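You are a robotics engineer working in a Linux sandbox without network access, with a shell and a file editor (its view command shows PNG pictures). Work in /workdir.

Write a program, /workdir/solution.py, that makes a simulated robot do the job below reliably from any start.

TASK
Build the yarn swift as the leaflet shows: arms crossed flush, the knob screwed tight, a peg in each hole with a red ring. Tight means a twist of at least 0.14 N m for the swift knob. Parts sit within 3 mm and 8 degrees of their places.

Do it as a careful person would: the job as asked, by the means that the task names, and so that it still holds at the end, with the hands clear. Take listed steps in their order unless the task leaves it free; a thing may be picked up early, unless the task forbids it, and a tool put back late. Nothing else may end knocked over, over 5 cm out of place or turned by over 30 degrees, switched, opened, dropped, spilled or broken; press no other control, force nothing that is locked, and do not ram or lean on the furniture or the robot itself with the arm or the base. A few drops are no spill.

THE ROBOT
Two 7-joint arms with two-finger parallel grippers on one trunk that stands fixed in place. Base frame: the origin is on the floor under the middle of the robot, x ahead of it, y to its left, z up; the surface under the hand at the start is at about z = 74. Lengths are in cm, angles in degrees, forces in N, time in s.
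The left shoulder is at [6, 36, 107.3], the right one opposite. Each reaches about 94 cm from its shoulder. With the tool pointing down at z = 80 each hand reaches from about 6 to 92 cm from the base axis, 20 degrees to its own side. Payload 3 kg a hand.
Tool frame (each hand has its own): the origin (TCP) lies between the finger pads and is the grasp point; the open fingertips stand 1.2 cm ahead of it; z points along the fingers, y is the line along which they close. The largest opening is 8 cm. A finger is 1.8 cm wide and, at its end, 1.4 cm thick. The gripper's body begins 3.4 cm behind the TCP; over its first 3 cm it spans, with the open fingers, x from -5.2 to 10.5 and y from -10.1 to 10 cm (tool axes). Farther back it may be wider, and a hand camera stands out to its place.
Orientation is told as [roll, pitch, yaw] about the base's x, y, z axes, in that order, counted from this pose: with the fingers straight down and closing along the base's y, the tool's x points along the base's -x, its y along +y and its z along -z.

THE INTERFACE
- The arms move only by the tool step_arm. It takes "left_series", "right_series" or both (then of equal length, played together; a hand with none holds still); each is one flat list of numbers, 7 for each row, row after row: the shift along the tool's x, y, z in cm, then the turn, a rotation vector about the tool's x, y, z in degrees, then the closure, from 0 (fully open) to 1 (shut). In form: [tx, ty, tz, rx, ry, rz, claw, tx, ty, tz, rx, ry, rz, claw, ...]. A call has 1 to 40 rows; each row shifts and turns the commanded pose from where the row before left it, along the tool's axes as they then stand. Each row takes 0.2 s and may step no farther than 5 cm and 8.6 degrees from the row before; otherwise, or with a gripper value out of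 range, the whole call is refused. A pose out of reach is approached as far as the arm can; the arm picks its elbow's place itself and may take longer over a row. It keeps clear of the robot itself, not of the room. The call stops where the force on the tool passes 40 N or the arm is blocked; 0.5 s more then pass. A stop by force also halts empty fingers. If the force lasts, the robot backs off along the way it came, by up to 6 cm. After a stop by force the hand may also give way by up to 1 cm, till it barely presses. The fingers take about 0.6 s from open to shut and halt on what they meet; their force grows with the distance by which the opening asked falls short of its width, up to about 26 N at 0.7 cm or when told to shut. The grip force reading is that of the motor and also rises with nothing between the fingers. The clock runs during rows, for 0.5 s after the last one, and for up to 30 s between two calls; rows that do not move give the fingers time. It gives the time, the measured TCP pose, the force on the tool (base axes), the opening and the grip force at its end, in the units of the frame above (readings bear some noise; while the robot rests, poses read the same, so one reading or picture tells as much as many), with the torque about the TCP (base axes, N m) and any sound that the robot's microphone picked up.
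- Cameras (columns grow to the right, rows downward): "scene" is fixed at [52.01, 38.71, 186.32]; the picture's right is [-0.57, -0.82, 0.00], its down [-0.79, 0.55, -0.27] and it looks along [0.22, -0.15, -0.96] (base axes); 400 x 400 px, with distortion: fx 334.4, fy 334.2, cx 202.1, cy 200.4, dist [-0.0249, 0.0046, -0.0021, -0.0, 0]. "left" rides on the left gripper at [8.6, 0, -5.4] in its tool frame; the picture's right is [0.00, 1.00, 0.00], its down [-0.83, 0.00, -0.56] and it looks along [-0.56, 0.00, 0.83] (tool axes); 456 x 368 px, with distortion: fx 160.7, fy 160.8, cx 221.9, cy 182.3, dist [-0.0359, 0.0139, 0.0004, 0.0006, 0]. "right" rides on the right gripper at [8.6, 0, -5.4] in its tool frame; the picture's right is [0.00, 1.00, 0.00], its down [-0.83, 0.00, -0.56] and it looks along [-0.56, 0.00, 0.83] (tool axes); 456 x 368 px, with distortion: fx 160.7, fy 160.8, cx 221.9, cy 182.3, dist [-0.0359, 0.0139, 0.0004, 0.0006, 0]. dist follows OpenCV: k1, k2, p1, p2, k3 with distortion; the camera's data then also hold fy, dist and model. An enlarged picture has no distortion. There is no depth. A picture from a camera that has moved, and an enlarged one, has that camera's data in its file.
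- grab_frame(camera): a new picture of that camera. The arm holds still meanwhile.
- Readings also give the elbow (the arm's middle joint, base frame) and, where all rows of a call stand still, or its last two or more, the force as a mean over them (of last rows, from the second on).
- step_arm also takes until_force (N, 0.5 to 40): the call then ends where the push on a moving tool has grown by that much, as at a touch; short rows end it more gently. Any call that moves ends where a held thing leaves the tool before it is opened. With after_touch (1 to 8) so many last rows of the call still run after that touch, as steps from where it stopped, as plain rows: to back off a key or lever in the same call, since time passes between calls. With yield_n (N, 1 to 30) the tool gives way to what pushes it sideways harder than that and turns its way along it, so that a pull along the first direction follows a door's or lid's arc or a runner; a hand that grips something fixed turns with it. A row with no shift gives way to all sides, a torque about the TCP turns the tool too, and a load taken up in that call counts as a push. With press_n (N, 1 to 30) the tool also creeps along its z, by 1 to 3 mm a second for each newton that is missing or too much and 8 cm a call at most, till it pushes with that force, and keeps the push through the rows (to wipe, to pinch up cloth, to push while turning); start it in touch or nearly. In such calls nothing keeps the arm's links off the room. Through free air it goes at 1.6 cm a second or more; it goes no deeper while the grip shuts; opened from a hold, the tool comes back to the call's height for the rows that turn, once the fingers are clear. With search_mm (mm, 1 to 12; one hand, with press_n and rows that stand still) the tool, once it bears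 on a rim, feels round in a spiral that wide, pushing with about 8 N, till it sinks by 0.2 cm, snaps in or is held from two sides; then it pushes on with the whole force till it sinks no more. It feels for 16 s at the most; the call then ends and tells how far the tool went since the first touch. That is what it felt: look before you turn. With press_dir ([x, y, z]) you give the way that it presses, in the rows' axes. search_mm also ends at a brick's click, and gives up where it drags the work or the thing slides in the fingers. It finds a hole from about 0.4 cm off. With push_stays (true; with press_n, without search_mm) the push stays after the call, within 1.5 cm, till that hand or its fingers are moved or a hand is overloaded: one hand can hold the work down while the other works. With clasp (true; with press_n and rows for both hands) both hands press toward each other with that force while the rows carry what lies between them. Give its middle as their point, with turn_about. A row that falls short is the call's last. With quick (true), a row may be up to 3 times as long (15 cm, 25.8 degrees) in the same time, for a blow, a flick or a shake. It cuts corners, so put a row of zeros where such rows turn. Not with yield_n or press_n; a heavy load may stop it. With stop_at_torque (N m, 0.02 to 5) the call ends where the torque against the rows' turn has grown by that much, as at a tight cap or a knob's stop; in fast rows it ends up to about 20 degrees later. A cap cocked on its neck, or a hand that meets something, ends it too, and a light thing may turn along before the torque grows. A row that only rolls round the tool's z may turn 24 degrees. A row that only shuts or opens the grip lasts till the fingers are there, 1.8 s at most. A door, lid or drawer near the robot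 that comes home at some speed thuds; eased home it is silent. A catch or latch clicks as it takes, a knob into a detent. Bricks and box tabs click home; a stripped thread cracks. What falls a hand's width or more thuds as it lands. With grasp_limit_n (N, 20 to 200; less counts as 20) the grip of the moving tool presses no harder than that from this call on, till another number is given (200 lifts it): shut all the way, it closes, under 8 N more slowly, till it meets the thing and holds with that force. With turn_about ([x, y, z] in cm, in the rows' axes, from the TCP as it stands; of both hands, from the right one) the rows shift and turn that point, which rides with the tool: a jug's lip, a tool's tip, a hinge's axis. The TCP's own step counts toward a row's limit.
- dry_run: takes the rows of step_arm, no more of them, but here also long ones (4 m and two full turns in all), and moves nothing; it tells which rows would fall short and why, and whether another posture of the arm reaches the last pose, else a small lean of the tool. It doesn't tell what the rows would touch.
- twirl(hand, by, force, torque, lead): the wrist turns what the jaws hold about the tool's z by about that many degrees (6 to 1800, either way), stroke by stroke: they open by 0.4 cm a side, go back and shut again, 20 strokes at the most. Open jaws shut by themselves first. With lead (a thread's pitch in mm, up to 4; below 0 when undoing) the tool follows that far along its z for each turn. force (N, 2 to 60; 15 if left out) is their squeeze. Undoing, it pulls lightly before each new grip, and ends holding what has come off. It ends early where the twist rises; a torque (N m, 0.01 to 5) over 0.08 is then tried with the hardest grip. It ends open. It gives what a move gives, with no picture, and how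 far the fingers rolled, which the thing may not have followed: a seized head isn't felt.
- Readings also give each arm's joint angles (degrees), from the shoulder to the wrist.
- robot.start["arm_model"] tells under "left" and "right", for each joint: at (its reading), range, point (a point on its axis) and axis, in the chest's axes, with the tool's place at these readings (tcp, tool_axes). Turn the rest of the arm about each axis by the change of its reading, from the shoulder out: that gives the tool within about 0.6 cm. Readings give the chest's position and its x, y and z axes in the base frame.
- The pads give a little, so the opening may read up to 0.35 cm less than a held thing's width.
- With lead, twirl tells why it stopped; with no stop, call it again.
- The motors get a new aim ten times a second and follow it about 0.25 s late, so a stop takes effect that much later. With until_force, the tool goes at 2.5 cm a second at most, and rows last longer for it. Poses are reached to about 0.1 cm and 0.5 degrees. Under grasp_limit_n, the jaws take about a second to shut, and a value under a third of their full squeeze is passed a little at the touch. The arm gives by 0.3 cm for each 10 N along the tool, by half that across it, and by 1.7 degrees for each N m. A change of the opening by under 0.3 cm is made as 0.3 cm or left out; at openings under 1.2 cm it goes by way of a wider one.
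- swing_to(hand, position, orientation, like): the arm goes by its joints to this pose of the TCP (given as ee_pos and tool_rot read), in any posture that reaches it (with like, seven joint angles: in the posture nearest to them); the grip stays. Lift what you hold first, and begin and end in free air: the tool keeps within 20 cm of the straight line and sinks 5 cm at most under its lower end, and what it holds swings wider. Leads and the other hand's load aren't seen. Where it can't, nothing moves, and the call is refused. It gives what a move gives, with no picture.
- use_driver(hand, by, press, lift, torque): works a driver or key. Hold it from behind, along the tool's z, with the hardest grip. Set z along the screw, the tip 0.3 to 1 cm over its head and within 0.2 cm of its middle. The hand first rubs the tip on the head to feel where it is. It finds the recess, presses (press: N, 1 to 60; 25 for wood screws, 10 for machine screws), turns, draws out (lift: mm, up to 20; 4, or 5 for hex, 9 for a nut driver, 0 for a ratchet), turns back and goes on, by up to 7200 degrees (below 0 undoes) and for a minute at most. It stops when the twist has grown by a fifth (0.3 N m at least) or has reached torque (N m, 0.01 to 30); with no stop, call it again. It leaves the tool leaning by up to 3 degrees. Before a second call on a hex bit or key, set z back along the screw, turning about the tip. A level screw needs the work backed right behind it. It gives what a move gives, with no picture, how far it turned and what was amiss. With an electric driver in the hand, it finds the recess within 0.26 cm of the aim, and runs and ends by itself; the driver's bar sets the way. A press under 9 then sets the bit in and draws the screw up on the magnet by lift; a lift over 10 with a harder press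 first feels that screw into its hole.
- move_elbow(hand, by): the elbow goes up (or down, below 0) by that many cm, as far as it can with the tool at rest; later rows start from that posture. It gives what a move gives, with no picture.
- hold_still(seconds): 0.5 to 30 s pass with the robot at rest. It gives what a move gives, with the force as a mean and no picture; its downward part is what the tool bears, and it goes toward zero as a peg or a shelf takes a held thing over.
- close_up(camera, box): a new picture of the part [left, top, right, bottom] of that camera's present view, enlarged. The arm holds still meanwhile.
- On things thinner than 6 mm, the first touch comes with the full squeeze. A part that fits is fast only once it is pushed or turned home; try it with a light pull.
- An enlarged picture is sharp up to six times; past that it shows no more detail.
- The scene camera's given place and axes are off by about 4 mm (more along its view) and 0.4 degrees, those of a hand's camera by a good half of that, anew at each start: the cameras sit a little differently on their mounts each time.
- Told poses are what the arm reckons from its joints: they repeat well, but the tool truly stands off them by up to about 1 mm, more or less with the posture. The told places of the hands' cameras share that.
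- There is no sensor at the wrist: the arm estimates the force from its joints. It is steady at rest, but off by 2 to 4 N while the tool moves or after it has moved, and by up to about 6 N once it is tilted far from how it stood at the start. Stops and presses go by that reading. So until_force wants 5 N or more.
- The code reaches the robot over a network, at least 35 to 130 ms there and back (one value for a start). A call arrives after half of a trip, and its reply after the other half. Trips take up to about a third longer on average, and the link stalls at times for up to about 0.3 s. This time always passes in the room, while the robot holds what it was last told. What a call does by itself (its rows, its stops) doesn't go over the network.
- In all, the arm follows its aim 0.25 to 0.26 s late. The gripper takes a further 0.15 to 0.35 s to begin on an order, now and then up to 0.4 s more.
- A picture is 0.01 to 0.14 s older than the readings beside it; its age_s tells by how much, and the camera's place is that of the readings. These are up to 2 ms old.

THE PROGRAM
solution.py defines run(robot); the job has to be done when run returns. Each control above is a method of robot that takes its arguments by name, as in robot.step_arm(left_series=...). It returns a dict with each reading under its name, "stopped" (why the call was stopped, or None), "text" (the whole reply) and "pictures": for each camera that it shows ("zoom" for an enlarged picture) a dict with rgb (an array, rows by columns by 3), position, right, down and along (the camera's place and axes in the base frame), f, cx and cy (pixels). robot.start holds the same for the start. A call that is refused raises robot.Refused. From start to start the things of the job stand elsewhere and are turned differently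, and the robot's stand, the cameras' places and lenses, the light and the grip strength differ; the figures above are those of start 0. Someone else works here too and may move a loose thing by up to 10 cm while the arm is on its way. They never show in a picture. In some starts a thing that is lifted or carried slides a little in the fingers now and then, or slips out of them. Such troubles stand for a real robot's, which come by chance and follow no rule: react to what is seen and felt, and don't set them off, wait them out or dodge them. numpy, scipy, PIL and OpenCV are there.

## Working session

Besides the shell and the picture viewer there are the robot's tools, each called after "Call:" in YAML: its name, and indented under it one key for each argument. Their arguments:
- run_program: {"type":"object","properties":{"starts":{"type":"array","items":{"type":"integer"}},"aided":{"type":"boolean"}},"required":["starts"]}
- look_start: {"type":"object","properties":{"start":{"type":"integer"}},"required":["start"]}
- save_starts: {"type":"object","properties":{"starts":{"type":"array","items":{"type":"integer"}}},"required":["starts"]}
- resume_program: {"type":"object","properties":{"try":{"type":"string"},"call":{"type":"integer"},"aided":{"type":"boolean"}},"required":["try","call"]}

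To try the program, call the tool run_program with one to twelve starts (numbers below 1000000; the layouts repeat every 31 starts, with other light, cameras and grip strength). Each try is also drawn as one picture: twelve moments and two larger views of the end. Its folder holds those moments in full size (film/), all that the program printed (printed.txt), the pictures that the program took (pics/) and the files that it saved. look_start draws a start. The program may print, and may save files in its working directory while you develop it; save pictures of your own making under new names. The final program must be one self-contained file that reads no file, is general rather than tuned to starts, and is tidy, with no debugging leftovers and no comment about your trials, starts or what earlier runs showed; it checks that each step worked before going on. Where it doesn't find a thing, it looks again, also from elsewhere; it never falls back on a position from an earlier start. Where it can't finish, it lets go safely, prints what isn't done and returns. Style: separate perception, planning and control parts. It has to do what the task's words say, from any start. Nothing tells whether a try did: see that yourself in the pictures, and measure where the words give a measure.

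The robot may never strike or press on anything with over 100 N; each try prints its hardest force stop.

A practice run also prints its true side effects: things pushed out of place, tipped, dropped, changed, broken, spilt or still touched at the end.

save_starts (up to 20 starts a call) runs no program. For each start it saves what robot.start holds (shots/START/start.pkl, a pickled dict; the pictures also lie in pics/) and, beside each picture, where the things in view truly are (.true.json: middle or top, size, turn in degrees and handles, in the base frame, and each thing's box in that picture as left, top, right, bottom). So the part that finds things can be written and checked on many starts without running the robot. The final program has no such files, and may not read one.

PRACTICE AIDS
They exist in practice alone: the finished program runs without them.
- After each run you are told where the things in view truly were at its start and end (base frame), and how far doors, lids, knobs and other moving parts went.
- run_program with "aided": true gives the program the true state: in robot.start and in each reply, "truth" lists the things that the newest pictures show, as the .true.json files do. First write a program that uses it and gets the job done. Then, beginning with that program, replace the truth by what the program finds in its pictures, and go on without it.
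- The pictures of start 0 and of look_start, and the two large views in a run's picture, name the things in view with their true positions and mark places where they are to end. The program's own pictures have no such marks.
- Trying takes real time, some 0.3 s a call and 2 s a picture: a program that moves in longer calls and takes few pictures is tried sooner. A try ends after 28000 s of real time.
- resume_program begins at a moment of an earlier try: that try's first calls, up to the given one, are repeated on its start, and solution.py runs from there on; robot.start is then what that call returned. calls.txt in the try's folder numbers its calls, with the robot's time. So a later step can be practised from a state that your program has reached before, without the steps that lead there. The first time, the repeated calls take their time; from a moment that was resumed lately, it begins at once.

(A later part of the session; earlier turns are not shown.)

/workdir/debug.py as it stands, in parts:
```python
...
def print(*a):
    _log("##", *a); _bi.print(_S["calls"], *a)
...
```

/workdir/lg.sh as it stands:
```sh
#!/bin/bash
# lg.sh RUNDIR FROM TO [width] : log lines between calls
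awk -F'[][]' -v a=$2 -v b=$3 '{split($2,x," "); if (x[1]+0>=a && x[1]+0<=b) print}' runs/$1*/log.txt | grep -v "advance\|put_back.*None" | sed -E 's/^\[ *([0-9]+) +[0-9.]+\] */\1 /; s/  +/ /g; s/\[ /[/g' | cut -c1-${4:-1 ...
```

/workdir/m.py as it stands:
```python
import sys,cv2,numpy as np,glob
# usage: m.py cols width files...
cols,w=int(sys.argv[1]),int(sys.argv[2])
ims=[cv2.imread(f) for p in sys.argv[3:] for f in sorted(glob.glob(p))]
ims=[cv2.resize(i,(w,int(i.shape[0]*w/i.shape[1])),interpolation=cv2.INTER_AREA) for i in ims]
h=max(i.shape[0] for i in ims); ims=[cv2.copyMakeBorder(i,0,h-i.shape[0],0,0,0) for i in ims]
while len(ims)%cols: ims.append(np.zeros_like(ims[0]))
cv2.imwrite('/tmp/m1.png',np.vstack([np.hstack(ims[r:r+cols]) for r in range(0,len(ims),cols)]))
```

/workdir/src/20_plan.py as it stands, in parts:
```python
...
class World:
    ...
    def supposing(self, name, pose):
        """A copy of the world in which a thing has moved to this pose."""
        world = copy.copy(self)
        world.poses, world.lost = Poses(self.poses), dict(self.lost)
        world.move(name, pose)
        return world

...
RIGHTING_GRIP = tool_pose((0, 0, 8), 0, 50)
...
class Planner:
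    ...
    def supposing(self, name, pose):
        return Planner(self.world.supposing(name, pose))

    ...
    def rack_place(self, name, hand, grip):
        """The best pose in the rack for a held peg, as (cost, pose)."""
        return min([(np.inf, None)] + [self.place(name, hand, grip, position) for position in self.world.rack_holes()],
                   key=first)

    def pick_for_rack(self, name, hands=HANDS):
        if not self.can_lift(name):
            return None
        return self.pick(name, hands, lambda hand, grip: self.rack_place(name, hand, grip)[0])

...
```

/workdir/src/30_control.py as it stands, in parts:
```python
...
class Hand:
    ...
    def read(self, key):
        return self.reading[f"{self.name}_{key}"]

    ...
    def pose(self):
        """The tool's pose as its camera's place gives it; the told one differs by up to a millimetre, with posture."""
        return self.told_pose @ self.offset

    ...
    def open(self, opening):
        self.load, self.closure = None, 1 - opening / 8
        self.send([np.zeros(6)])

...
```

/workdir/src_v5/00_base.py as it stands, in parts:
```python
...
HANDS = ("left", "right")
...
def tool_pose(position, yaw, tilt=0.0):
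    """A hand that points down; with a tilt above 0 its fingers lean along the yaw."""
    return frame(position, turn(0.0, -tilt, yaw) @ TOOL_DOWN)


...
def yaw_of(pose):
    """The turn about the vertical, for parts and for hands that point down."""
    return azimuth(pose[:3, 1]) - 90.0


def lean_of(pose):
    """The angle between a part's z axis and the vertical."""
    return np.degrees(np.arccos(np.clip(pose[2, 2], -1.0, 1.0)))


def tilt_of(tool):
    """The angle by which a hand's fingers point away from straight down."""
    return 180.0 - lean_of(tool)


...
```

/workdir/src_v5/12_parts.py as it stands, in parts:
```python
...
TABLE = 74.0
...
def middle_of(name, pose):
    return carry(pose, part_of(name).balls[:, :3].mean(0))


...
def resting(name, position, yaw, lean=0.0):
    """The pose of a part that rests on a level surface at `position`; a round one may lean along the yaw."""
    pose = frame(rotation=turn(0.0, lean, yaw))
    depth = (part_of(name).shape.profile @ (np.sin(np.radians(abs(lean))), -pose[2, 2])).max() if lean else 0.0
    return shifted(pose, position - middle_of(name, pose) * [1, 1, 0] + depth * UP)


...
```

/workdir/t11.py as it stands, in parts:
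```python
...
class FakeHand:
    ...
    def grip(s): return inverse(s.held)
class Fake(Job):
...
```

```bash
cd /workdir; sed -n 346,526p src/20_plan.py; cat src/14_observer.py
```

```text
    def obstacles(self, name, position):
        """What the hand has to clear when it works on a part at this position."""
        if position[2] < TABLE + HUB_TOP - 0.5:
            return self.world.spheres([name])
        under = ["foot", "ring"] + list(ARMS) * (name not in ARMS)
        return self.world.spheres([name] + [other for other in under if other in self.world.mounted + ["foot"]])

    @staticmethod
    def strain(hand, tool, opening, spheres):
        """What it costs to go straight down to this pose; infinite if it can't be done."""
        spare = min(spare_reach(hand, tool), spare_reach(hand, shifted(tool, LOOK_HEIGHT * UP)))
        if spare < 0.5 or lowest(tool, HAND_BODY) < 0.7 or abs(wrist_turn(hand, tool)) > WRIST_SPAN:
            return np.inf
        forearm, room = forearm_pose(hand, tool), np.inf
        if forearm[:3, 2] @ tool[:3, 2] > np.sin(np.radians(WRIST_BACKBEND)):
            return np.inf
        stages = [(shifted(tool, rise * UP), hand_boxes(opening)) for rise in (0, 1.5, 3, LOOK_HEIGHT)]
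        for pose, boxes in stages + [(forearm, FOREARM_BOXES)]:
            room = min(room, clearance([pose], boxes, spheres))
            if room < 0.25:
                return np.inf
        return 3 * max(1.2 - room, 0) + 1.5 * max(2.0 - spare, 0) + max(tilt_of(tool) - STEEP, 0) / 12

    def pick(self, name, hands=HANDS, then=lambda hand, grip: 0.0, tilts=None, limit=np.inf, extra=()):
        """The best grasp on a part, counting what `then` says it costs to go on with it."""
        pose, options = self.world.poses[name], []
        for hand in hands:
            toward, distance = bearing(hand, pose[:3, 3]), gap(pose[:3, 3], SHOULDERS[hand])
            tipped = is_tipped(name, pose)
            grips = tipped_grips(name, pose, toward) if tipped else upright_grips(name, pose, toward, tilts)
            options += [(cost + distance / 40, hand, turned, grip) for cost, turned, grip in grips if distance < 100]
        spheres = np.vstack([self.obstacles(name, pose[:3, 3]), *extra])
        best, onward = None, {}
        for cost, hand, turned, grip in sorted(options, key=first):
            key = (hand, grip.round(2).tobytes())
            if cost > limit:
                break
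            for narrower, opening in enumerate(hold_of(name).openings):
                total = cost + 0.7 * narrower
                if total + onward.get(key, 0.0) < limit:
                    total += self.strain(hand, turned @ grip, opening, spheres)
                    if total < limit and key not in onward:
                        onward[key] = then(hand, grip)
                    if total + onward.get(key, 0.0) < limit:
                        limit = total + onward[key]
                        best = Grasp(hand, turned, grip, opening, limit)
        return best

    def place(self, name, hand, grip, position, yaws=None, liked=None, lean=0.0):
        """The best pose for a held part that is to rest at a position, as (cost, pose)."""
        toward = bearing(hand, position)
        yaws = toward + np.arange(-180, 180, 15) if yaws is None else yaws
        liked = toward if liked is None else liked
        spheres, best = self.obstacles(name, position), (np.inf, None)
        for yaw in sorted(yaws, key=lambda y: abs(wrapped(y - liked))):
            cost, pose = abs(wrapped(yaw - liked)) / 90, resting(name, position, yaw, lean)
            if cost > best[0]:
                break
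            cost += self.strain(hand, pose @ grip, hold_of(name).openings[-1], spheres)
            if cost < best[0]:
                best = (cost, pose)
        return best

    # ---- the spindle, the holes and the rack ----

    def seat(self, name, hand, grip):
        """The best pose for a held part in its seat on the spindle, as (cost, pose)."""
        position = self.world.axis + SEAT[name] * UP
        if name == "upper arm":
            return self.place(name, hand, grip, position, yaw_of(self.world.poses["lower arm"]) + np.array([90, 270]))
        if name == "lower arm":
            yaws = bearing(hand, position) + np.arange(-180, 180, 15)
            return self.place(name, hand, grip, position, [yaw for yaw in yaws if self.leaves_room(yaw)] or yaws,
                              wrist_yaw(hand, position, 0))
        if name == "knob":
            return self.place(name, hand, grip, position, liked=wrist_yaw(hand, position, 120))
        return self.place(name, hand, grip, position)

    def leaves_room(self, yaw):
        """Whether the upper arm can still be lifted when the lower one is mounted at this yaw."""
        if "upper arm" not in self.world.poses:
            return True
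        upper = self.world.poses["upper arm"]
        local = np.abs(carry(inverse(upper), placed_balls("lower arm", level(self.world.axis, yaw))[:, :3]))
        return not any(((local[:, 0] < x) & (local[:, 1] < y)).any() for x, y in ((20.5, 4.7), (13.5, 5.5), (7, 13)))

    def pick_for_seat(self, name, hands=HANDS, extra=()):
        if not self.can_lift(name):
            return None
        return self.pick(name, hands, lambda hand, grip: self.seat(name, hand, grip)[0],
                         (0,) if name == "knob" else None, extra=extra)

    def can_lift(self, name):
        """Whether nothing is over a part; one that is on the spindle slides up it."""
        pose = self.world.poses[name]
        spheres = self.world.spheres([name, "foot", "ring"])
        spheres = spheres[spheres[:, 2] > middle_of(name, pose)[2] + 1.2]
        return name in PEGS and not is_tipped(name, pose) or spacing(placed_balls(name, pose), spheres) > 0

    def hole_place(self, name, hand, grip, hole):
        """The best pose for a held peg in a hole, as (cost, pose).

        The fingers close along the arm: that way the camera judges the peg's place
        best, and what it misjudges the other way the cross makes up by turning.
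        """
        options = []
        for askew in (0, -20, 20):
            yaws = yaw_of(self.world.poses[hole.arm]) + askew + np.array([90, 270])
            cost, pose = self.place(name, hand, grip, hole.position, yaws)
            options.append((cost + abs(askew) / 10, pose))
        return min(options, key=first)

    def best_hole(self, name, hand, grip):
        """The empty hole that suits a held peg and the cross's balance best, as (cost, hole, pose)."""
        holes, options = self.world.empty_holes(), []
        for hole in holes:
            cost, pose = self.hole_place(name, hand, grip, hole)
            unbalances = sum(other.arm == hole.arm for other in holes) == 2 and len(holes) == 3
            options.append((cost + 3 * unbalances, hole, pose))
        return min(options, key=first)

    def planting_cost(self):
        """What it costs the hand next to the rack to fill all the empty holes while the cross stays as it is."""
        world = self.world
        hand = nearest_hand(world.poses["rack"][:3, 3])
        return sum(min(tilt / 8 + self.hole_place(PEGS[0], hand, grip_on(PEGS[0], tilt), hole)[0]
                       for tilt in range(0, 21, 4)) + 0.15 * max(5 - world.edge_distance(hole.position), 0)
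                   for hole in world.empty_holes())

    def pick_for_hole(self, name, hands=HANDS):
        return self.pick(name, hands, lambda hand, grip: self.best_hole(name, hand, grip)[0])

    def rack_place(self, name, hand, grip):
        """The best pose in the rack for a held peg, as (cost, pose)."""
        return min([(np.inf, None)] + [self.place(name, hand, grip, position) for position in self.world.rack_holes()],
                   key=first)

    def pick_for_rack(self, name, hands=HANDS):
        if not self.can_lift(name):
            return None
        return self.pick(name, hands, lambda hand, grip: self.rack_place(name, hand, grip)[0])

    # ---- the building site ----

    def sweep_room(self, position):
        """How far the cross stays from tall things when it turns about this position."""
        spheres = self.world.spheres(self.world.mounted + ["foot"])
        tall = (spheres[:, 2] + spheres[:, 3] > TABLE + 4) & (spheres[:, 2] - spheres[:, 3] < TABLE + 8)
        return spacing(np.r_[position, SWEEP][None], spheres[tall])

    def site_cost(self, position):
        """How well a position suits the foot; infinite where the swift can't be built."""
        world, room = self.world, self.sweep_room(position)
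        if room < 0.7 or world.edge_distance(position) < 7.5:
            return np.inf
        cost = 0.6 * max(3 - room, 0) + 0.5 * max(9.5 - world.edge_distance(position), 0)
        for name in world.loose(("rack", *SEAT)):
            spot = world.poses[name][:3, 3]
            reach = gap(position, SHOULDERS[nearest_hand(spot)])
            beside = spacing(np.r_[position, BASE_RADIUS][None], placed_balls(name, world.poses[name]))
            if name in ARMS:
                if reach > 77.5 or beside < 0.7 or gap(spot, position) < 12.5:
                    return np.inf
                cost += 0.15 * max(reach - 72, 0) + 0.3 * max(2.5 - beside, 0)
            elif name == "rack":
                if reach > 86 or beside < 1:
                    return np.inf
                cost += 0.6 * max(reach - 68, 0)
            else:
                cost += 3.0 * (beside < 2) + 1.5 * (reach > 77.5 or name == "knob" and gap(spot, position) < 23)
        return cost

    def site(self):
        """The best position for the foot; it stays where it is if that is nearly as good."""
        here = self.world.axis
        options = [(self.site_cost(here) - 2.5, here)]
        for x, y in itertools.product(np.arange(56, 86, 1.0), np.arange(-16, 44, 1.0)):
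            position = np.array([x, y, TABLE])
            options.append((self.site_cost(position) + 0.02 * gap(position, here), position))
        cost, position = min(options, key=first)
        return position if cost < np.inf else None


# =============================================================================
# Perception: keeping the world up to date
# =============================================================================

# The regions of a part, in its own frame, of which enlarged pictures are taken.
FOCUS = {"foot": [box(2.4, 2.4, 3.0, SPINDLE_TOP)], "ring": [box(1.5, 1.5, 0, 1)], "knob": [box(1.7, 1.7, 0, 2.6)],
         "lower arm": [box(2.8, 1.7, 0, 2)], "upper arm": [box(2.8, 1.7, 0, 2)], "rack": [box(10, 2.2, 0, 2)],
         "peg": [box(0.9, 0.9, 0, 3.2), box(0.9, 0.9, 7.5, PEG_LENGTH)]}
SHAFT = [box(0.9, 0.9, TENON, PEG_LENGTH)]
LEAST_SUPPORT = 0.66


def corners(region, margin):
    low, high = np.array(region, float)
    return np.array(list(itertools.product(*zip(low - margin, high + margin))))


def stances(name, hint):
    """The poses in which a part may have come to rest at a hinted place."""
    position = hint[:3, 3]
    if name in PEGS:
        return [resting(name, position, yaw_of(hint) + way, 90) for way in (0, 180)]
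    if name in ARMS or position[2] > TABLE + HUB_TOP - 0.5:
        return [hint]
    leans = (62, 90, 165) if name == "knob" else (35, 90)
    return [hint] + [resting(name, position, yaw, lean) for lean in leans for yaw in range(0, 360, 45)]


class Observer:
    """Measures where the things are in the pictures of the hands' cameras."""

    def __init__(self, world):
        self.world = world

    # ---- single parts ----

    def screened(self, hand, name, views):
        """The views with everything that may hide a part in them."""
        screens = self.world.screens([name])
        if name == "foot":
            screens += [(pose, part_of(lost).boxes) for lost in SEAT for pose in self.world.spindle_hints(lost)]
        if hand.load not in (None, name):
            screens.append((hand.load_pose, part_of(hand.load).boxes))
        return [view.behind(screens) for view in views]

    def match(self, hand, wide, name, pose, spread, focus=None):
        """Fits a part's outline in the wide view and in enlarged pictures."""
        shape = part_of(name).shape
        pivot = hand.grip if name == hand.load else upright_pivot(name, pose)
        if max(spread[:3]) > 0.9:
            pose = fit_outline(self.screened(hand, name, [wide]), shape, pose, spread, pivot).pose
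            spread = 0.5 * np.array(spread)
        views = [wide] + [hand.look_closer(wide, carry(pose, corners(region, max(spread[:3]))))
                          for region in focus or FOCUS[kind_of(name)]]
        return fit_outline(self.screened(hand, name, views), shape, pose, spread, pivot)

    def locate(self, hand, wide, name, spread, focus=None):
        """Measures a part that is near where it was last seen."""
        match = self.match(hand, wide, name, self.world.poses[name], spread, focus)
        if match.support < LEAST_SUPPORT:
            self.world.forget(name)
            raise Setback(f"the {name} isn't where it was last seen")
        self.world.move(name, match.pose)
        return match.pose

    def pinpoint(self, hand, wide, name, reach):
        """Measures a part, however it lies, that may be off by `reach` cm."""
        pose = self.world.poses[name]
        if lean_of(pose) > 4:
            return self.locate(hand, wide, name, (reach, reach, 0.2, 2, 2, (2.5 if name in ARMS else 12) * reach))
        return self.locate(hand, wide, name, (reach, reach, 0.15, 0, 0, 2.5 * reach * (name in ARMS)))

    def measure_load(self, hand, wide):
        """Measures how the part sits in the fingers, searching more widely if it has slid."""
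        matches = []
        for spread in ((0.3, 0.12, 0.3, 1, 2.5, 1), (0.9, 0.15, 0.9, 1, 6, 1), (1.6, 0.2, 1.6, 2, 20, 2)):
            matches.append(self.match(hand, wide, hand.load, hand.load_pose, spread))
            if matches[-1].support > 0.84:
                break
        best = max(matches, key=lambda match: match.support)
        if best.support < LEAST_SUPPORT:
            raise Setback(f"the {hand.load} can't be made out in the fingers")
        hand.held = inverse(wide.tool) @ best.pose

    def identify(self, hand, name, hint, views):
        """Tells from close views of a hinted place whether a dropped part is there, and notes how it lies."""
        shape, views = part_of(name).shape, self.screened(hand, name, views)
        swing = 10 if name in ARMS + PEGS else 20

        def fitted(pose, share):
            spread = share * np.array([1.5 + (name in ARMS + PEGS), 1.5, 1.2, swing, swing, swing])
            return fit_outline(views, shape, pose, spread, upright_pivot(name, pose))

        matches = sorted((fitted(pose, 1.0) for pose in stances(name, hint)), key=lambda match: -match.support)
        best = max((fitted(match.pose, 0.4) for match in matches[:4]), key=lambda match: match.support)
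        pose, world = best.pose, self.world
        if best.support < LEAST_SUPPORT or name in PEGS and middle_of(name, pose)[2] < TABLE + 0.6:
            return False
        flat = lean_of(pose) < (2.5 if name in ARMS else 10)
        world.move(name, level(pose[:3, 3], yaw_of(pose)) if flat else pose)
        if flat and name in SEAT and world.seated(name):
            world.mount(name, world.poses[name])
        return True

    def depth_in_hole(self, hand, hole, focus):
        """How far the tip of the held peg is under the arm's top; an arm that it pushes on tips away."""
        match = self.match(hand, hand.look(), hole.arm, self.world.poses[hole.arm], (0.3, 0.3, 0.3, 1, 4, 2), focus)
        x, y, z = carry(inverse(match.pose), hand.load_pose[:3, 3])
        return ARM_HEIGHT - z if match.support > LEAST_SUPPORT and np.hypot(x - hole.offset, y) < 0.6 else 0.0

    def read_rings(self, wide, name):
        """Notes how red the rings round an arm's inner, middle and outer holes are."""
        pose, logs = self.world.poses[name], np.log(wide.rgb + 6)
        redness = logs[..., 0] - logs[..., 1:].max(-1)
        scores = []
        for radius in HOLE_RADII:
            points = carry(pose, np.vstack([circle(0.84, (x, 0, ARM_HEIGHT), 0.2)[0] for x in (-radius, radius)]))
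            points = points[wide.sees(points)]
            scores.append(np.median(wide.sample(redness, wide.project(points))) if len(points) > 8 else -np.inf)
        if np.isfinite(scores).all():
            self.world.redness[name] += scores

    def calibrate(self, hand, name, pairs):
        """Finds the camera's true place on the hand from pairs of views of one thing."""
        pose, tools, sightings = self.world.poses[name], [], []
        for pair in pairs:
            views, shape = self.screened(hand, name, pair), part_of(name).shape
            match = fit_outline(views, shape, pose, (1.0, 1.0, 0.6, 0.6, 0.6, name == "rack"))
            match = fit_outline(views, shape, match.pose, (0.3, 0.3, 0.3, 0.3, 0.3, 0.5 * (name == "rack")))
            if match.support > LEAST_SUPPORT:
                tools.append(pair[0].tool)
                sightings.append(carry(inverse(pair[0].camera), match.pose[:3, 3]))
        if len(tools) < len(pairs) - 1:
            self.world.forget(name)
            raise Setback(f"the {name} isn't where it was last seen")
        mount, position, miss = fit_mount(tools, sightings, hand.mount, TABLE)
        if miss > 0.5:
            raise Setback(f"the views of the {name} don't agree")
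        hand.mount, hand.calibrations_left = mount, 0
        self.world.move(name, level(position, yaw_of(pose)))

    # ---- the table as a whole ----

    def vanished(self, view):
        """The things in whose place this view shows the bare table."""
        bare = (Survey.tint(view)[..., 0] < 0.06).astype(np.uint8)
        depth = cv2.distanceTransform(cv2.medianBlur(bare, 3), cv2.DIST_L2, 3)
        names = []
        for name, pose in self.world.poses.items():
            centres = placed_balls(name, pose)[:, :3]
            distances = np.linalg.norm(centres - view.eye, axis=-1)
            misses = view.sample(depth, view.project(centres)) * distances / view.focal[0]
            if name not in self.world.mounted and (view.sees(centres) & (distances < 50) & (misses > 1)).mean() > 0.1:
                names.append(name)
        return names

    def watch(self, wide):
        """Raises a setback if something has left its place."""
        names = self.vanished(wide)
        for name in names:
            self.world.forget(name)
        if names:
            raise Setback("moved: " + ", ".join(names))

    def start_survey(self, views):
        """Maps the table from these views, drops the things that have left their places, and finds the foot."""
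        world, survey = self.world, Survey(views)
        if not world.inset.any():
            world.inset = CELL * cv2.distanceTransform(survey.top, cv2.DIST_L2, 5)
            world.backdrop = survey.find_backdrop()
        survey.top = world.inset > 1.2
        for name in itertools.chain(*map(self.vanished, views)):
            world.forget(name)
        if "foot" not in world.poses:
            for hint in survey.hints("foot", ()):
                world.move("foot", survey.refine("foot", hint))
        return survey

    def take_stock(self, survey, examine):
        """Searches for whatever isn't known; `examine` is called to look closely at a thing that was lost."""
        world = self.world
        for name, pose in world.poses.items():
            survey.explain(name, pose)
        for name in world.missing():
            if name in PEGS and "rack" in world.poses:
                for position in world.rack_holes():
                    if name not in world.poses and survey.peg_stands(level(position)):
                        world.move(name, level(position))
            hints = [] if name in world.poses else world.spindle_hints(name) + survey.hints(name, world.missing())
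            for hint in hints:
                if name in PEGS or name in SEAT and name in world.lost:
                    examine(name, hint)
                else:
                    world.move(name, survey.refine(name, hint))
                if name in world.poses:
                    break
            if name in world.poses:
                survey.explain(name, world.poses[name])

    # ---- the swift ----

    def read_cross(self, hand, wide):
        """Finds how the arms on the spindle stand, after they may have turned."""
        world, tint = self.world, Survey.tint(wide)
        arms = [name for name in ARMS if name in world.mounted]
        along = np.r_[np.arange(-17, -8, 0.5), np.arange(8.5, 17.5, 0.5)]
        stations = [(x, y, SEAT["lower arm"] + 1.6) for x in along for y in (-1.2, 0, 1.2)]

        def tints(yaw, points):
            return wide.sample(tint, wide.project(carry(level(world.axis, yaw), points)))

        def cover(yaw):
            return sum(np.mean(tints(yaw + 90 * k, stations)[:, 0] > 0.14) for k in range(len(arms)))

        def shade(yaw):
            red, _, bright = np.nanmedian(tints(yaw, [(x, 0, 7.0) for x in (-6, -5, -4, 4, 5, 6)]), 0)
            return red - bright

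        yaw = max(np.arange(0, 180 / len(arms)), key=cover)
        if len(arms) == 2:
            yaw = min((yaw, yaw + 90), key=shade)
        before = yaw_of(world.poses["lower arm"])
        world.move("lower arm", level(world.axis + SEAT["lower arm"] * UP, before + wrapped(yaw - before, 180)))
        self.locate(hand, wide, "foot", (2.0, 2.0, 0, 0, 0, 0))
        self.locate(hand, wide, arms[-1], (0.3, 0.3, 0.4, 0, 0, 5), [box(9, 1.7, 0, 2)])

    def knob_gap(self, hand, wide):
        """How far the knob stands over its seat."""
        knob = self.locate(hand, wide, "knob", (0.5, 0.5, 0.4, 0, 0, 0))
        return knob[2, 3] - TABLE - SEAT["knob"]

    def read_hole(self, hand, wide, hole, names):
        """Notes a peg that stands in this hole, under the first of the names that is free."""
        for name in [name for name in names if name not in self.world.poses][:1]:
            match = self.match(hand, wide, name, level(hole.position), (0.4, 0.4, 0.3, 2, 2, 0), SHAFT)
            if match.support > LEAST_SUPPORT:
                self.world.mount(name, match.pose)
```

```bash
cd /workdir; ls runs/061_start205 | grep -v "^f[0-9]" | tr '\n' ' '; cat t13.py | head -60; cat snap.py | head -30
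```

```text
cal37.pkl cal62.pkl calls.txt film film.png i063.jpg i063.pkl i081.jpg i081.pkl i099.jpg i099.pkl i124.jpg i124.pkl i149.jpg i149.pkl joints.txt log.txt pics printed.txt s001.jpg s001.pkl s056.jpg s056.pkl s067.jpg s067.pkl s074.jpg s074.pkl s083.jpg s083.pkl s092.jpg s092.pkl s101.jpg s101.pkl s110.jpg s110.pkl s117.jpg s117.pkl s126.jpg s126.pkl s135.jpg s135.pkl s142.jpg s142.pkl s151.jpg s151.pkl s160.jpg s160.pkl solution.py state0.z state1007.z state1020.z state109.z state126.z state143.z state160.z state176.z state194.z state212.z state227.z state410.z state432.z state452.z state486.z state505.z state508.z state563.z state578.z state602.z state640.z state682.z state695.z state731.z state774.z state787.z state811.z state849.z state890.z state903.z state92.z state927.z state965.z from t11 import *
class F2(Fake):
    def rack_peg(s,h):
        _,p=s.planner.rack_place(h.load,h.name,h.grip)
        v=s.planner.viewpoints(h.name,MOUNT,s.world.poses['rack'][:3,3],22,1)
        for q in v:
            if s.planner.route(h.name,shifted(h.pose,2.5*UP),q,1.3,(h.load,h.held)) is None: s.say('NOROUTE1')
            h.pose=shifted(q,-2.5*UP)
        s.carry_to(h,p,4); s.world.move(h.load,p); s.say('RACK%d/%d'%(tilt_of(h.pose),wrapped(yaw_of(h.pose)-bearing(h.name,h.pose[:3,3])))); h.load=None
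        if s.planner.route(h.name,shifted(h.pose,6*UP),PARKING[h.name],2.6) is None: s.say('NOROUTE2')
s0=pickle.load(open(sorted(glob.glob('shots/*/start.pkl'))[0],'rb'))
class R: start=s0
MOUNT=Hand(R,'right').mount
rng=np.random.default_rng(int(sys.argv[1])); W=pickle.load(open('worlds.pkl','rb'))
for k in map(int,sys.argv[2:]):
    J=Fake(W[k]); J.go(); base=J.world
    for i in range(5):
        K=F2(base.__dict__); K.tight=True; w=K.world; w.take('peg 1')
        while True:
            pos=w.axis+rng.uniform(10,28)*heading(rng.uniform(0,360)); p=resting('peg 1',pos,rng.uniform(0,360),90)
            sp=w.spheres(); sp=sp[sp[:,2]-sp[:,3]<TABLE+2]
            if w.edge_distance(pos)>2 and spacing(placed_balls('peg 1',p),sp)>0: break
        w.move("peg 1",p); import faulthandler; faulthandler.dump_traceback_later(90,exit=True); K.go(8); print(k,pos[:2].round(),round(yaw_of(p)),'|'.join(K.o),flush=True)
def run(robot):
    print("t0", robot.start.get("time_s"), robot.start.get("right_contact_force"), robot.start.get("right_wrist_torque"), robot.start.get("right_width"))
    for k in range(9):
        r = robot.grab_frame(camera="scene")
        print(r.get("time_s"), r["pictures"]["scene"].get("age_s"), " ".join("%s%s y%.0f t%.0f" % (t["name"][6] if "peg" in t["name"] else t["name"][:7:6], str(t["centre"]).replace(" ", ""), t["yaw"], t["tilt"]) for t in r["truth"] if any(k in t["name"] for k in ("peg", "arm", "foot")) and not (abs(t["centre"][2] - 79.9) < .06 and "peg" in t["name"])))
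```

```bash
cd /workdir; sed -n '565,580p;596,604p' runs/061_start205/calls.txt | cut -c1-170; ls runs/061_start205/pics | sed -n '1,400p' | grep -E "^(5[6-9][0-9]|60[0-9])" | grep -v json | tr '\n' ' '; cat debug.py | head -120
```

```text
565 687.9 s step_arm
566 689.5 s step_arm
567 690.6 s hold_still
568 690.7 s grab_frame
569 690.9 s close_up
570 691.0 s close_up
571 692.3 s step_arm
572 693.1 s step_arm
573 694.3 s step_arm
574 695.3 s step_arm
575 696.9 s hold_still
576 698.3 s step_arm
577 699.4 s hold_still
578 699.5 s grab_frame
579 703.6 s step_arm
580 704.7 s hold_still
596 720.3 s close_up
597 724.1 s step_arm
598 725.0 s swing_to
599 726.2 s step_arm
600 729.0 s step_arm
601 730.1 s hold_still
602 730.2 s grab_frame
603 731.1 s swing_to
604 734.5 s step_arm
561_left.png 564_left.png 567_left.png 570_left.png 571_zoom.png 572_zoom.png 573_zoom.png 574_zoom.png 575_zoom.png 576_zoom.png 582_right.png 583_zoom.png 586_right.png 587_zoom.png 590_right.png 591_zoom.png 598_left.png 599_zoom.png 

# ---------------- development hooks (not part of the final program) ----------------
import pickle as _pk, time as _tm, traceback as _tb, builtins as _bi, zlib as _zl, base64 as _b64
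np.set_printoptions(precision=2, suppress=True, linewidth=200)
_S = dict(n=0, calls=0, last=None, robot=None, job=None); _KEEP = False; _STATE = None; _HOOK = None
def _t(): return "[%4d %6.1f]" % (_S["calls"], _S["last"]["time_s"] if _S["last"] else 0)
def _log(*a):
    with open("log.txt", "a") as f: _bi.print(_t(), *a, file=f)
def print(*a):
    _log("##", *a); _bi.print(_S["calls"], *a)
def _ps(p): return "None" if p is None else "%s y%.1f l%.1f" % (p[:3, 3], yaw_of(p), lean_of(p))
class _Robot:
    def __init__(s, r): s._r = r; s.start = r.start; s.Refused = r.Refused
    def __getattr__(s, k):
        f = getattr(s._r, k)
        def g(**a):
            r = f(**a); _S["calls"] += 1
            if "time_s" in r: _S["last"] = r
            if k in ("step_arm", "swing_to", "move_elbow"):
                h = a.get("hand") or ("left" if "left_series" in a else "right")
                with open("joints.txt", "a") as jf: _bi.print(_S["calls"], h, r[h + "_ee_pos"], r[h + "_tool_rot"], r[h + "_joint angles"], r[h + "_elbow"], file=jf)
            if r.get("truth"): _S["truth"] = r["truth"]
            if r.get("stopped"):
                h = "left" if "left_series" in a else "right"
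                _log("   STOP", r["stopped"][:70], r[h + "_ee_pos"], r[h + "_contact_force"])
            for l in r.get("text", "").split("\n"):
                if "heard" in l: _log("   SOUND", l)
            return r
        return g
def _truth(*keys):
    return " ".join("%s%s y%s t%s" % (t["name"][:9], t["centre"], t.get("yaw"), t.get("tilt")) for t in _S.get("truth", []) if any(k in t["name"] for k in keys))
def _draw(m, txt):
    ims = []
    for e in m.edges[:3]:
        im = cv2.resize(e.view.rgb[:, :, ::-1].astype(np.uint8), (684, 552), interpolation=cv2.INTER_CUBIC); k = 684 / e.view.size[0]
        hit = ((np.abs(e.offsets) < 1.5) & (e.weights > 0.4)).any(-1)
        for q, h in zip(e.pixels, hit):
            cv2.circle(im, (int(round((q[0] + .5) * k - .5)), int(round((q[1] + .5) * k - .5))), 1, (0, 255, 0) if h else (255, 0, 255), -1)
        ims.append(im)
    im = np.hstack(ims) if ims else np.zeros((50, 300, 3), np.uint8); cv2.putText(im, txt, (3, 16), 0, .55, (0, 255, 255), 1); return im
def _wd(w): return dict(w.__dict__, poses=dict(w.poses))
def _dump(v): return dict(rgb=v.rgb.astype(np.uint8), focal=v.focal, centre=v.centre, lens=v.lens, camera=v.camera, tool=v.tool, screens=v.screens)
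_match = Observer.match
def _match2(self, hand, wide, name, pose, spread, focus=None):
    m = _match(self, hand, wide, name, pose, spread, focus); _S["n"] += 1; _S["m"] = m; d = inverse(pose) @ m.pose
    txt = "f%03d %s %s%s sup %.2f n%d" % (_S["n"], hand.name[0], "held " * (hand.load == name), name, m.support, m.count)
    _log("  ", txt, _ps(m.pose), "d", d[:3, 3], Rotation.from_matrix(d[:3, :3]).as_rotvec(degrees=True))
    cv2.imwrite("f%03d.jpg" % _S["n"], _draw(m, txt), [1, 80])
    if 0.3 < m.support < 0.72 or _KEEP: _pk.dump(dict(views=[_dump(e.view) for e in m.edges], name=name, pose=pose, spread=spread, result=m.pose), open("f%03d.pkl" % _S["n"], "wb"))
    return m
Observer.match = _match2
_id = Observer.identify
def _id2(self, hand, name, hint, views):
    _S["n"] += 1; _pk.dump(dict(views=[_dump(v) for v in views], world=_wd(self.world), name=name, hint=hint, truth=_S.get("truth")), open("i%03d.pkl" % _S["n"], "wb"))
    r = _id(self, hand, name, hint, views); p = self.world.poses.get(name, hint)
    m = fit_outline(self.screened(hand, name, views), part_of(name).shape, p, (1e-3, 0, 0, 0, 0, 0))
    _log("   i%03d identify" % _S["n"], name, r, "hint", _ps(hint), "->", _ps(p), "mid", middle_of(name, p), "sup %.2f" % m.support, _truth(name.split()[0] if name not in ARMS else name.split()[0]))
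    cv2.imwrite("i%03d.jpg" % _S["n"], _draw(m, "i%03d %s %s %.2f" % (_S["n"], name, r, m.support)), [1, 80]); return r
Observer.identify = _id2
_ss = Observer.start_survey
def _ss2(self, views):
    _S["n"] += 1; _log("survey s%03d" % _S["n"])
    cv2.imwrite("s%03d.jpg" % _S["n"], np.hstack([v.rgb[:, :, ::-1] for v in views]).astype(np.uint8))
    _pk.dump(dict(views=[_dump(v) for v in views], world=_wd(self.world), truth=_S.get("truth")), open("s%03d.pkl" % _S["n"], "wb"))
    return _ss(self, views)
Observer.start_survey = _ss2
_fm = fit_mount
def fit_mount(tools, sightings, mount, height):
    r = _fm(tools, sightings, mount, height); d = inverse(mount) @ r[0]
    _pk.dump((tools, sightings, mount), open("cal%d.pkl" % _S["calls"], "wb"))
    _log("   mount", d[:3, 3], Rotation.from_matrix(d[:3, :3]).as_rotvec(degrees=True), "point", r[1], "miss %.2f" % r[2], len(tools)); return r
def _save(job):
    st = dict(world=_wd(job.world), tight=job.tight, in_doubt=job.in_doubt, calls=_S["calls"], n=_S["n"],
              hands={n: {k: v for k, v in h.__dict__.items() if k not in ("robot", "reading")} for n, h in job.hands.items()})
    open("state%d.z" % _S["calls"], "wb").write(_zl.compress(_pk.dumps(st)))
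def _wrap(cls, name, show=None):
    if not hasattr(cls, name): return
    f = getattr(cls, name)
    def g(s, *a, **k):
        if cls is Job:
            if name in ("advance", "plant", "thread_on", "rack_peg", "set_aside"): _save(s)
            _log(name, *[x.name + ":" + str(x.load) if isinstance(x, Hand) else x for x in a if isinstance(x, (Hand, str, Slide, float))])
        t0 = _tm.time(); r = f(s, *a, **k)
        if show: _log("   ->", name, show(s, r, *a))
        if cls is Planner and _tm.time() - t0 > 3: _log("   slow", name, "%.0f s" % (_tm.time() - t0))
        return r
    setattr(cls, name, g)
for _n in ("advance", "handle", "set_down", "set_aside", "put_back", "thread_on", "start_thread", "screw_down", "plant", "rack_peg", "inspect", "look_around", "calibrate", "rake_out", "push", "slide", "examine"): _wrap(Job, _n)
for _n in ("spin", "slide_for", "exits", "site"): _wrap(Planner, _n)
_wrap(Job, "lower_onto", lambda s, r, *a: str(r))
_wrap(Job, "reach_for", lambda s, r, *a: "%s open %.1f cost %.1f tool %s %s" % (r[0].name, r[1].opening, r[1].cost, r[0].read("ee_pos"), r[0].read("tool_rot")))
_wrap(Observer, "take_stock", lambda s, r, *a: "missing %s " % s.world.missing() + " ".join("%s %s" % (n, p[:3, 3].round(1)) for n, p in s.world.poses.items()))
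_dh = Observer.depth_in_hole
def _dh2(self, hand, hole, focus):
    r = _dh(self, hand, hole, focus); m = _S["m"]; tip = hand.load_pose[:3, 3]; tx, ty = hand.pose[:3, 0], hand.pose[:3, 1]
    a = tip - carry(self.world.poses[hole.arm], (hole.offset, 0, ARM_HEIGHT)); b = tip - carry(m.pose, (hole.offset, 0, ARM_HEIGHT))
    out = m.pose[:3, 0] * np.sign(hole.offset)
    _log("   -> depth_in_hole %s r%.1f out.y %+.1f | aimed x %.2f y %.2f z %.2f | seen x %.2f y %.2f | dlean %.1f dyaw %.1f" % (hand.name, abs(hole.offset), out @ ty, a @ tx, a @ ty, a[2], b @ tx, b @ ty, lean_of(inverse(self.world.poses[hole.arm]) @ m.pose), wrapped(yaw_of(m.pose) - yaw_of(self.world.poses[hole.arm]))), "%.2f" % r); return r
Observer.depth_in_hole = _dh2
_wrap(Observer, "knob_gap", lambda s, r, *a: "%.2f" % r)
_wrap(Observer, "read_rings", lambda s, r, *a: str(s.world.redness[a[1]]))
_wrap(Hand, "wiggle", lambda s, r, *a: str(s.read("ee_pos")))
_wrap(Hand, "square_up", lambda s, r, *a: s.name)
_wrap(Hand, "close", lambda s, r: "width %.2f" % s.width)
_lp = Job.leave_peg
def _lp2(self, hand, seat):
    z = hand.load_pose[2, 3]; t = tilt_of(hand.pose); r = _lp(self, hand, seat)
    _log("   -> leave_peg gap %.2f seen %.2f tilt %.0f" % (z - seat[2, 3], z - r[2, 3], t)); return r
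Job.leave_peg = _lp2
_ti = Job.tighten
def _ti2(hand, idle, twists):
    n = len(twists); r = _ti(hand, idle, twists); _log("   twists", r, "idle %.2f" % idle, np.array(twists[n:]) - idle); return r
Job.tighten = staticmethod(_ti2)
def _job(robot):
    robot = _Robot(robot)
    if _STATE:
        pics = {h: robot._r.grab_frame(camera=h)["pictures"][h] for h in HANDS}
        robot.start = dict(robot._r.hold_still(seconds=0.5), pictures=pics)
    job = Job(robot)
```

```bash
cd /workdir; ./lg.sh 061_start205 570 602 400 | grep -v " f[0-9][0-9][0-9] "; ls runs/061_start205/pics | grep -v json | tail -12 | tr '\n' ' '; python3 m.py 2 700 runs/061_start205/s067.jpg runs/061_start205/i081.jpg 2>&1 | tail -1; python3 - <<'E'
import cv2, numpy as np
a=cv2.imread('/workdir/runs/061_start205/s067.jpg'); b=cv2.imread('/workdir/runs/061_start205/s074.jpg')
print(a.shape,b.shape)
cv2.imwrite('/tmp/m1.png',np.vstack([a[:, :1368],b[:, :1368]]))
E
```

```text
578 look_around
587 survey s067
587 inspect
596 -> take_stock missing [] rack [75.9 -18.5 74. ] peg 1 [75.6 -26. 74.5] peg 3 [75.6 -16. 74.5] foot [61.2 12.7 74. ] ring [61.3 12.7 78. ] lower arm [61.3 12.6 79. ] upper arm [61.1 12.7 78.9] knob [61.2 12.6 81.1] peg 4 [49.1 15.4 79.3] peg 2 [75.9 -21. 74.5]
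596 handle peg 1
596 reach_for peg 1
598 -> square_up left
602 ## setback: moved: peg 2
602 look_around
971_left.png 974_left.png 975_zoom.png 976_zoom.png 977_zoom.png 978_zoom.png 979_zoom.png 980_zoom.png 986_right.png 991_right.png 994_right.png 997_right.png (368, 1368, 3) (368, 1368, 3)
```

View /tmp/m1.png

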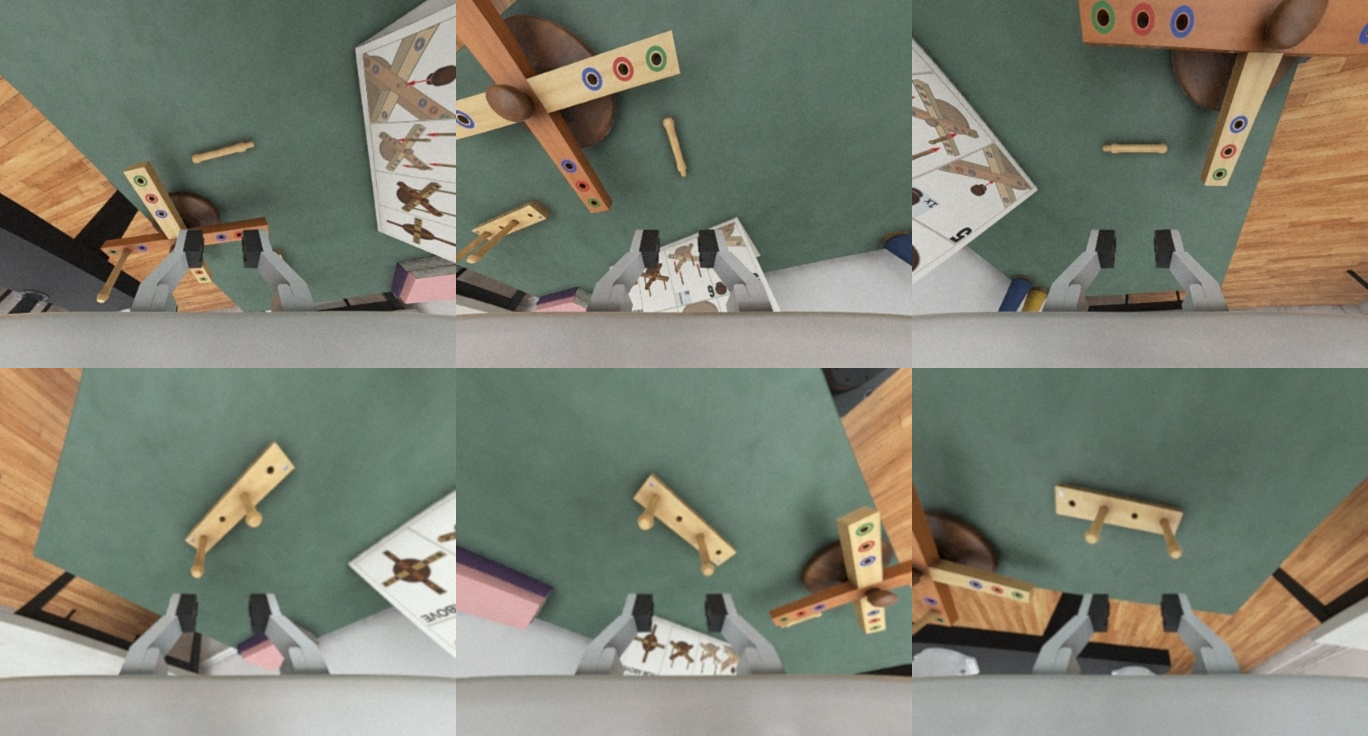

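```bash
cd /workdir; grep -n "def peg_stands" -A16 src/13_survey.py; grep -n "def hints" -A28 src/13_survey.py; cat t11.py | head -70
```

```text
197:    def peg_stands(self, pose):
198-        """Whether a peg stands at this place."""
199-        shaft = carry(pose, [(0, 0, z) for z in np.arange(4.0, 10.5, 0.5)])
200-        wide = [cv2.dilate(np.nan_to_num(w), np.ones((3, 3), np.uint8)) + 0 * w for w in self.warm]
201-        values = self.read(self.open_images(wide), shaft)
202-        return np.isfinite(values).any() and np.nanmean(values) > 0.7
203-
204-    def find_backdrop(self):
205-        """Balls that cover the leaflet, which stands at the back and leans away."""
206-        pale = [s - w for s, w in zip(self.solid, self.warm)]
207-        maps = self.plan(self.solid, 0.0)
208-        covered = (np.nan_to_num(maps, nan=1).min(0) > 0.5) & (np.nan_to_num(self.plan(pale, 0.0)).max(0) > 0.5)
209-        covered = cv2.morphologyEx(covered.astype(np.uint8), cv2.MORPH_CLOSE, np.ones((3, 3), np.uint8))
210-        contours, _ = cv2.findContours(covered & self.top, cv2.RETR_EXTERNAL, cv2.CHAIN_APPROX_SIMPLE)
211-        covered[:] = 0
212-        for contour in contours:
213-            if cv2.contourArea(contour) * CELL ** 2 > 40:
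170:    def hints(self, name, missing):
171-        """Places where a part may be, the likeliest first."""
172-        if name == "foot":
173-            return self.discs(BASE_RADIUS, 1.5, 0.45, 1)
174-        if name == "rack":
175-            return self.bars(20.0, 4.4, (1.3,), 0.4, 1)
176-        if name in PEGS:
177-            return self.bars(PEG_LENGTH, 1.5, (0.85,), 0.25, 3)
178-        if name in ARMS:
179-            spots = self.bars(ARM_LENGTH, ARM_WIDTH, (1.2, 3.5), 0.35, 2)
180-        else:
181-            spots = self.discs(1.6, 1.1, 0.25, 3)
182-        if LOOK_ALIKE[name] not in missing:
183-            return spots
184-        rivals = sorted(spots[:2], key=lambda pose: -self.likeness(name, pose))
185-        return [pose for pose in rivals[:1] if len(rivals) == 2 or self.likeness(name, pose) > 0]
186-
187-    def refine(self, name, hint):
188-        """Fits the outline of a part that stands on the table, in the two views that are nearest to it."""
189-        pose = level((*hint[:2, 3], TABLE), yaw_of(hint))
190-        views = sorted((v for v in self.views if v.sees(pose[None, :3, 3] + UP)[0]),
191-                       key=lambda v: gap(v.eye, pose[:3, 3]))
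192-        long = name in ARMS + ("rack",)
193-        for spread in ((1.2 + 0.8 * long, 1.0, 0, 0, 0, 4 * long), (0.5, 0.4, 0, 0, 0, 1.5 * long)):
194-            pose = fit_outline(views[:2], part_of(name).shape, pose, spread).pose
195-        return pose
196-
197-    def peg_stands(self, pose):
198-        """Whether a peg stands at this place."""
from t6 import *
import time
class FakeHand:
    def __init__(s,n): s.name=n; s.load=None; s.closure=0; s.heard_thud=False; s.calibrations_left=0; s.failed_returns=0
    @property
    def grip(s): return inverse(s.held)
class Fake(Job):
    def __init__(s,dd):
        s.world=World(); s.world.__dict__.update(copy.deepcopy(dd)); s.world.redness={a:np.array([0,1.,0]) for a in ARMS}
        s.planner=Planner(s.world); s.hands={n:FakeHand(n) for n in HANDS}; s.tight=False; s.in_doubt=False; s.out_of_reach=set(); s.o=[]; s.t=time.time()
    def say(s,x): s.o.append(x+('(%.0fs)'%(time.time()-s.t) if time.time()-s.t>3 else '')); s.t=time.time()
    def fetch(s,name,purpose):
        g=purpose(s.planner,name,HANDS); h=s.hands[g.hand]; h.load=name; h.origin=s.world.take(name); h.held=inverse(g.grip); h.pose=g.pose@g.grip
        s.say('%s:%s t%.0f c%.1f'%(name[:5],g.hand[0],np.degrees(np.arctan2(g.grip[0,2],-g.grip[2,2])),g.cost)); return h
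    def carry_to(s,h,pose,up):
        if pose is None: raise Setback('no place')
        r=s.planner.route(h.name,shifted(h.pose,2.5*UP),shifted(pose,up*UP)@h.grip,3,(h.load,h.held))
        if r is None: s.say('NOROUTE!!!')
        h.pose=pose@h.grip
    def lay_at(s,h,pose):
        s.carry_to(h,pose,3)
        if lean_of(pose)>1 and lean_of(pose)<24: pose=level(np.r_[pose[:2,3],TABLE])
        s.say('LAY %s l%.0f'%(middle_of(h.load,pose)[:2].round(),lean_of(pose))); s.world.move(h.load,pose); h.load=None
    def thread_on(s,h):
        _,p=s.planner.seat(h.load,h.name,h.grip); s.carry_to(h,p,SPINDLE_TOP-SEAT[h.load]+2.5); s.world.mount(h.load,p); h.load=None
    def screw_down(s): s.tight=True
    def plant(s,h):
        _,hole,p=s.planner.best_hole(h.load,h.name,h.grip); s.carry_to(h,p,4.5); s.world.mount(h.load,p); h.load=None
    def rack_peg(s,h):
        _,p=s.planner.rack_place(h.load,h.name,h.grip); s.carry_to(h,p,4); s.world.move(h.load,p); s.say('RACKED'); h.load=None
    def inspect(s,name=None): pass
    def slide(s,sl):
        s.say('SLIDE %s %s %.0f'%(sl.arm[:3],sl.shift[:2].round(),sl.angle)); s.world.move(sl.arm,slide_path(s.world.poses[sl.arm],sl.shift,sl.angle,50.)[-1]@s.world.poses[sl.arm])
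    def push(s,h,name,exits):
        p=s.planner.push(name,exits,h.load,h.name,h.grip)
        if p.start is None: s.say('NOPUSH'); return False
        s.say('PUSH %s l%.0f'%(p.shift[:2].round(),lean_of(p.start))); s.carry_to(h,p.start,4); h.pose=shifted(h.pose,p.shift+2*UP)
        q=shifted(s.world.poses[name],0.85*p.shift); s.world.move(name,q)
        m=middle_of(name,q)
        if gap(m,s.world.axis)>BASE_RADIUS and lowest(q,part_of(name).boxes)>1: s.world.move(name,shifted(q,-BASE_TOP*UP+2*(m-s.world.axis)*[1,1,0]/8))
        return True
    def go(s,n=24):
        try:
            for i in range(n):
                if s.advance(): return True
            s.say('LOOP!!!')
        except Setback as e: s.say('SETBACK!!! %s'%e)
        return False
if __name__=='__main__':
  for k,dd in enumerate(pickle.load(open('worlds.pkl','rb'))):
    if len(sys.argv)>1 and str(k) not in sys.argv[1:]: continue
    t=time.time(); J=Fake(dd); J.go(); print(k,' | '.join(J.o),'%.0fs'%(time.time()-t),flush=True)
```

```bash
cd /workdir; head -12 t6.py; cat > t17.py <<'E'
from t11 import *
import zlib
st=pickle.loads(zlib.decompress(open('runs/061_start205/state%s.z'%sys.argv[1],'rb').read()))
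J=Fake(st['world']); w=J.world; P=J.planner
print({k:(middle_of(k,v).round(1).tolist(),round(yaw_of(v)),round(lean_of(v))) for k,v in w.poses.items()}, w.lost.keys())
for dx in (0,0.1,-0.1,0.3,-0.3,1,-1):
    p0=resting('peg 2',np.array([75.85+dx,24.7,TABLE]),-188.9,90)
    Q=P.supposing('peg 2',p0)
    g=Q.pick_for_rack('peg 2')
    print(dx, g and (g.hand, round(g.cost,1), round(tilt_of(g.grip)), round(tilt_of(g.pose@g.grip)), g.grip[:3,3].round(1), Q.rack_place('peg 2',g.hand,g.grip)[0]))
print([P.rack_place('peg 2',h,RIGHTING_GRIP)[0] for h in HANDS])
for t in range(30,75,4):
    print(t,[round(P.rack_place('peg 2',h,tool_pose((0,0,8),0,t))[0],1) for h in HANDS],[round(P.rack_place('peg 2',h,tool_pose((0,0,6),0,t))[0],1) for h in HANDS])
E
python3 t17.py 640
```

```text
from dev import *
import re
def sets():
    out={}
    for d in glob.glob('runs/01[234]_start*'): out[int(d.split('start')[1])%31]=d
    return [out[k] for k in sorted(out)]
def survey_views(d): return [loadview(d+'/s%d'%i,'left' if i<2 else 'right') for i in range(4)]
def truth(d):
    T={}
    for t in pickle.load(open(d+'/truth.pkl','rb')):
        n={'swift foot':'foot','bearing ring':'ring','lower swift arm':'lower arm','upper swift arm':'upper arm','swift knob':'knob','skein peg':'peg'}.get(t['name'],t['name'])
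        T.setdefault(n,[]).append(t)
{'rack': ([75.9, -18.5, 75.0], -270, 0), 'peg 1': ([75.6, -26.0, 79.8], 0, 0), 'peg 3': ([75.6, -16.0, 79.8], 0, 0), 'foot': ([61.3, 12.7, 75.5], -34, 0), 'ring': ([61.3, 12.7, 78.5], 8, 0), 'lower arm': ([61.3, 12.7, 80.0], -101, 0), 'upper arm': ([61.2, 12.7, 79.9], -11, 0), 'knob': ([61.3, 12.7, 82.7], -34, 0), 'peg 4': ([49.3, 15.2, 84.6], 0, 3), 'peg 2': ([75.8, 24.7, 74.7], -189, 91)} dict_keys([])
0 None
0.1 None
-0.1 None
0.3 None
-0.3 None
1 ('left', np.float64(8.7), 66, 24, array([-0.8,  0. ,  8. ]), np.float64(2.499999999999999))
-1 None
[np.float64(1.0), np.float64(1.509487421736437)]
30 [np.float64(0.1), np.float64(0.7)] [np.float64(0.1), np.float64(0.7)]
34 [np.float64(0.2), np.float64(0.6)] [np.float64(0.2), np.float64(0.7)]
38 [np.float64(0.2), np.float64(0.7)] [np.float64(0.2), np.float64(0.6)]
42 [np.float64(0.3), np.float64(0.8)] [np.float64(0.3), np.float64(0.8)]
46 [np.float64(0.7), np.float64(1.2)] [np.float64(0.7), np.float64(1.1)]
50 [np.float64(1.0), np.float64(1.5)] [np.float64(1.2), np.float64(1.5)]
54 [np.float64(1.5), np.float64(1.8)] [inf, inf]
58 [np.float64(1.8), np.float64(2.1)] [inf, inf]
62 [np.float64(2.2), np.float64(2.5)] [inf, inf]
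66 [np.float64(2.7), np.float64(2.8)] [inf, inf]
70 [inf, inf] [inf, inf]
74 [inf, inf] [inf, inf]
```

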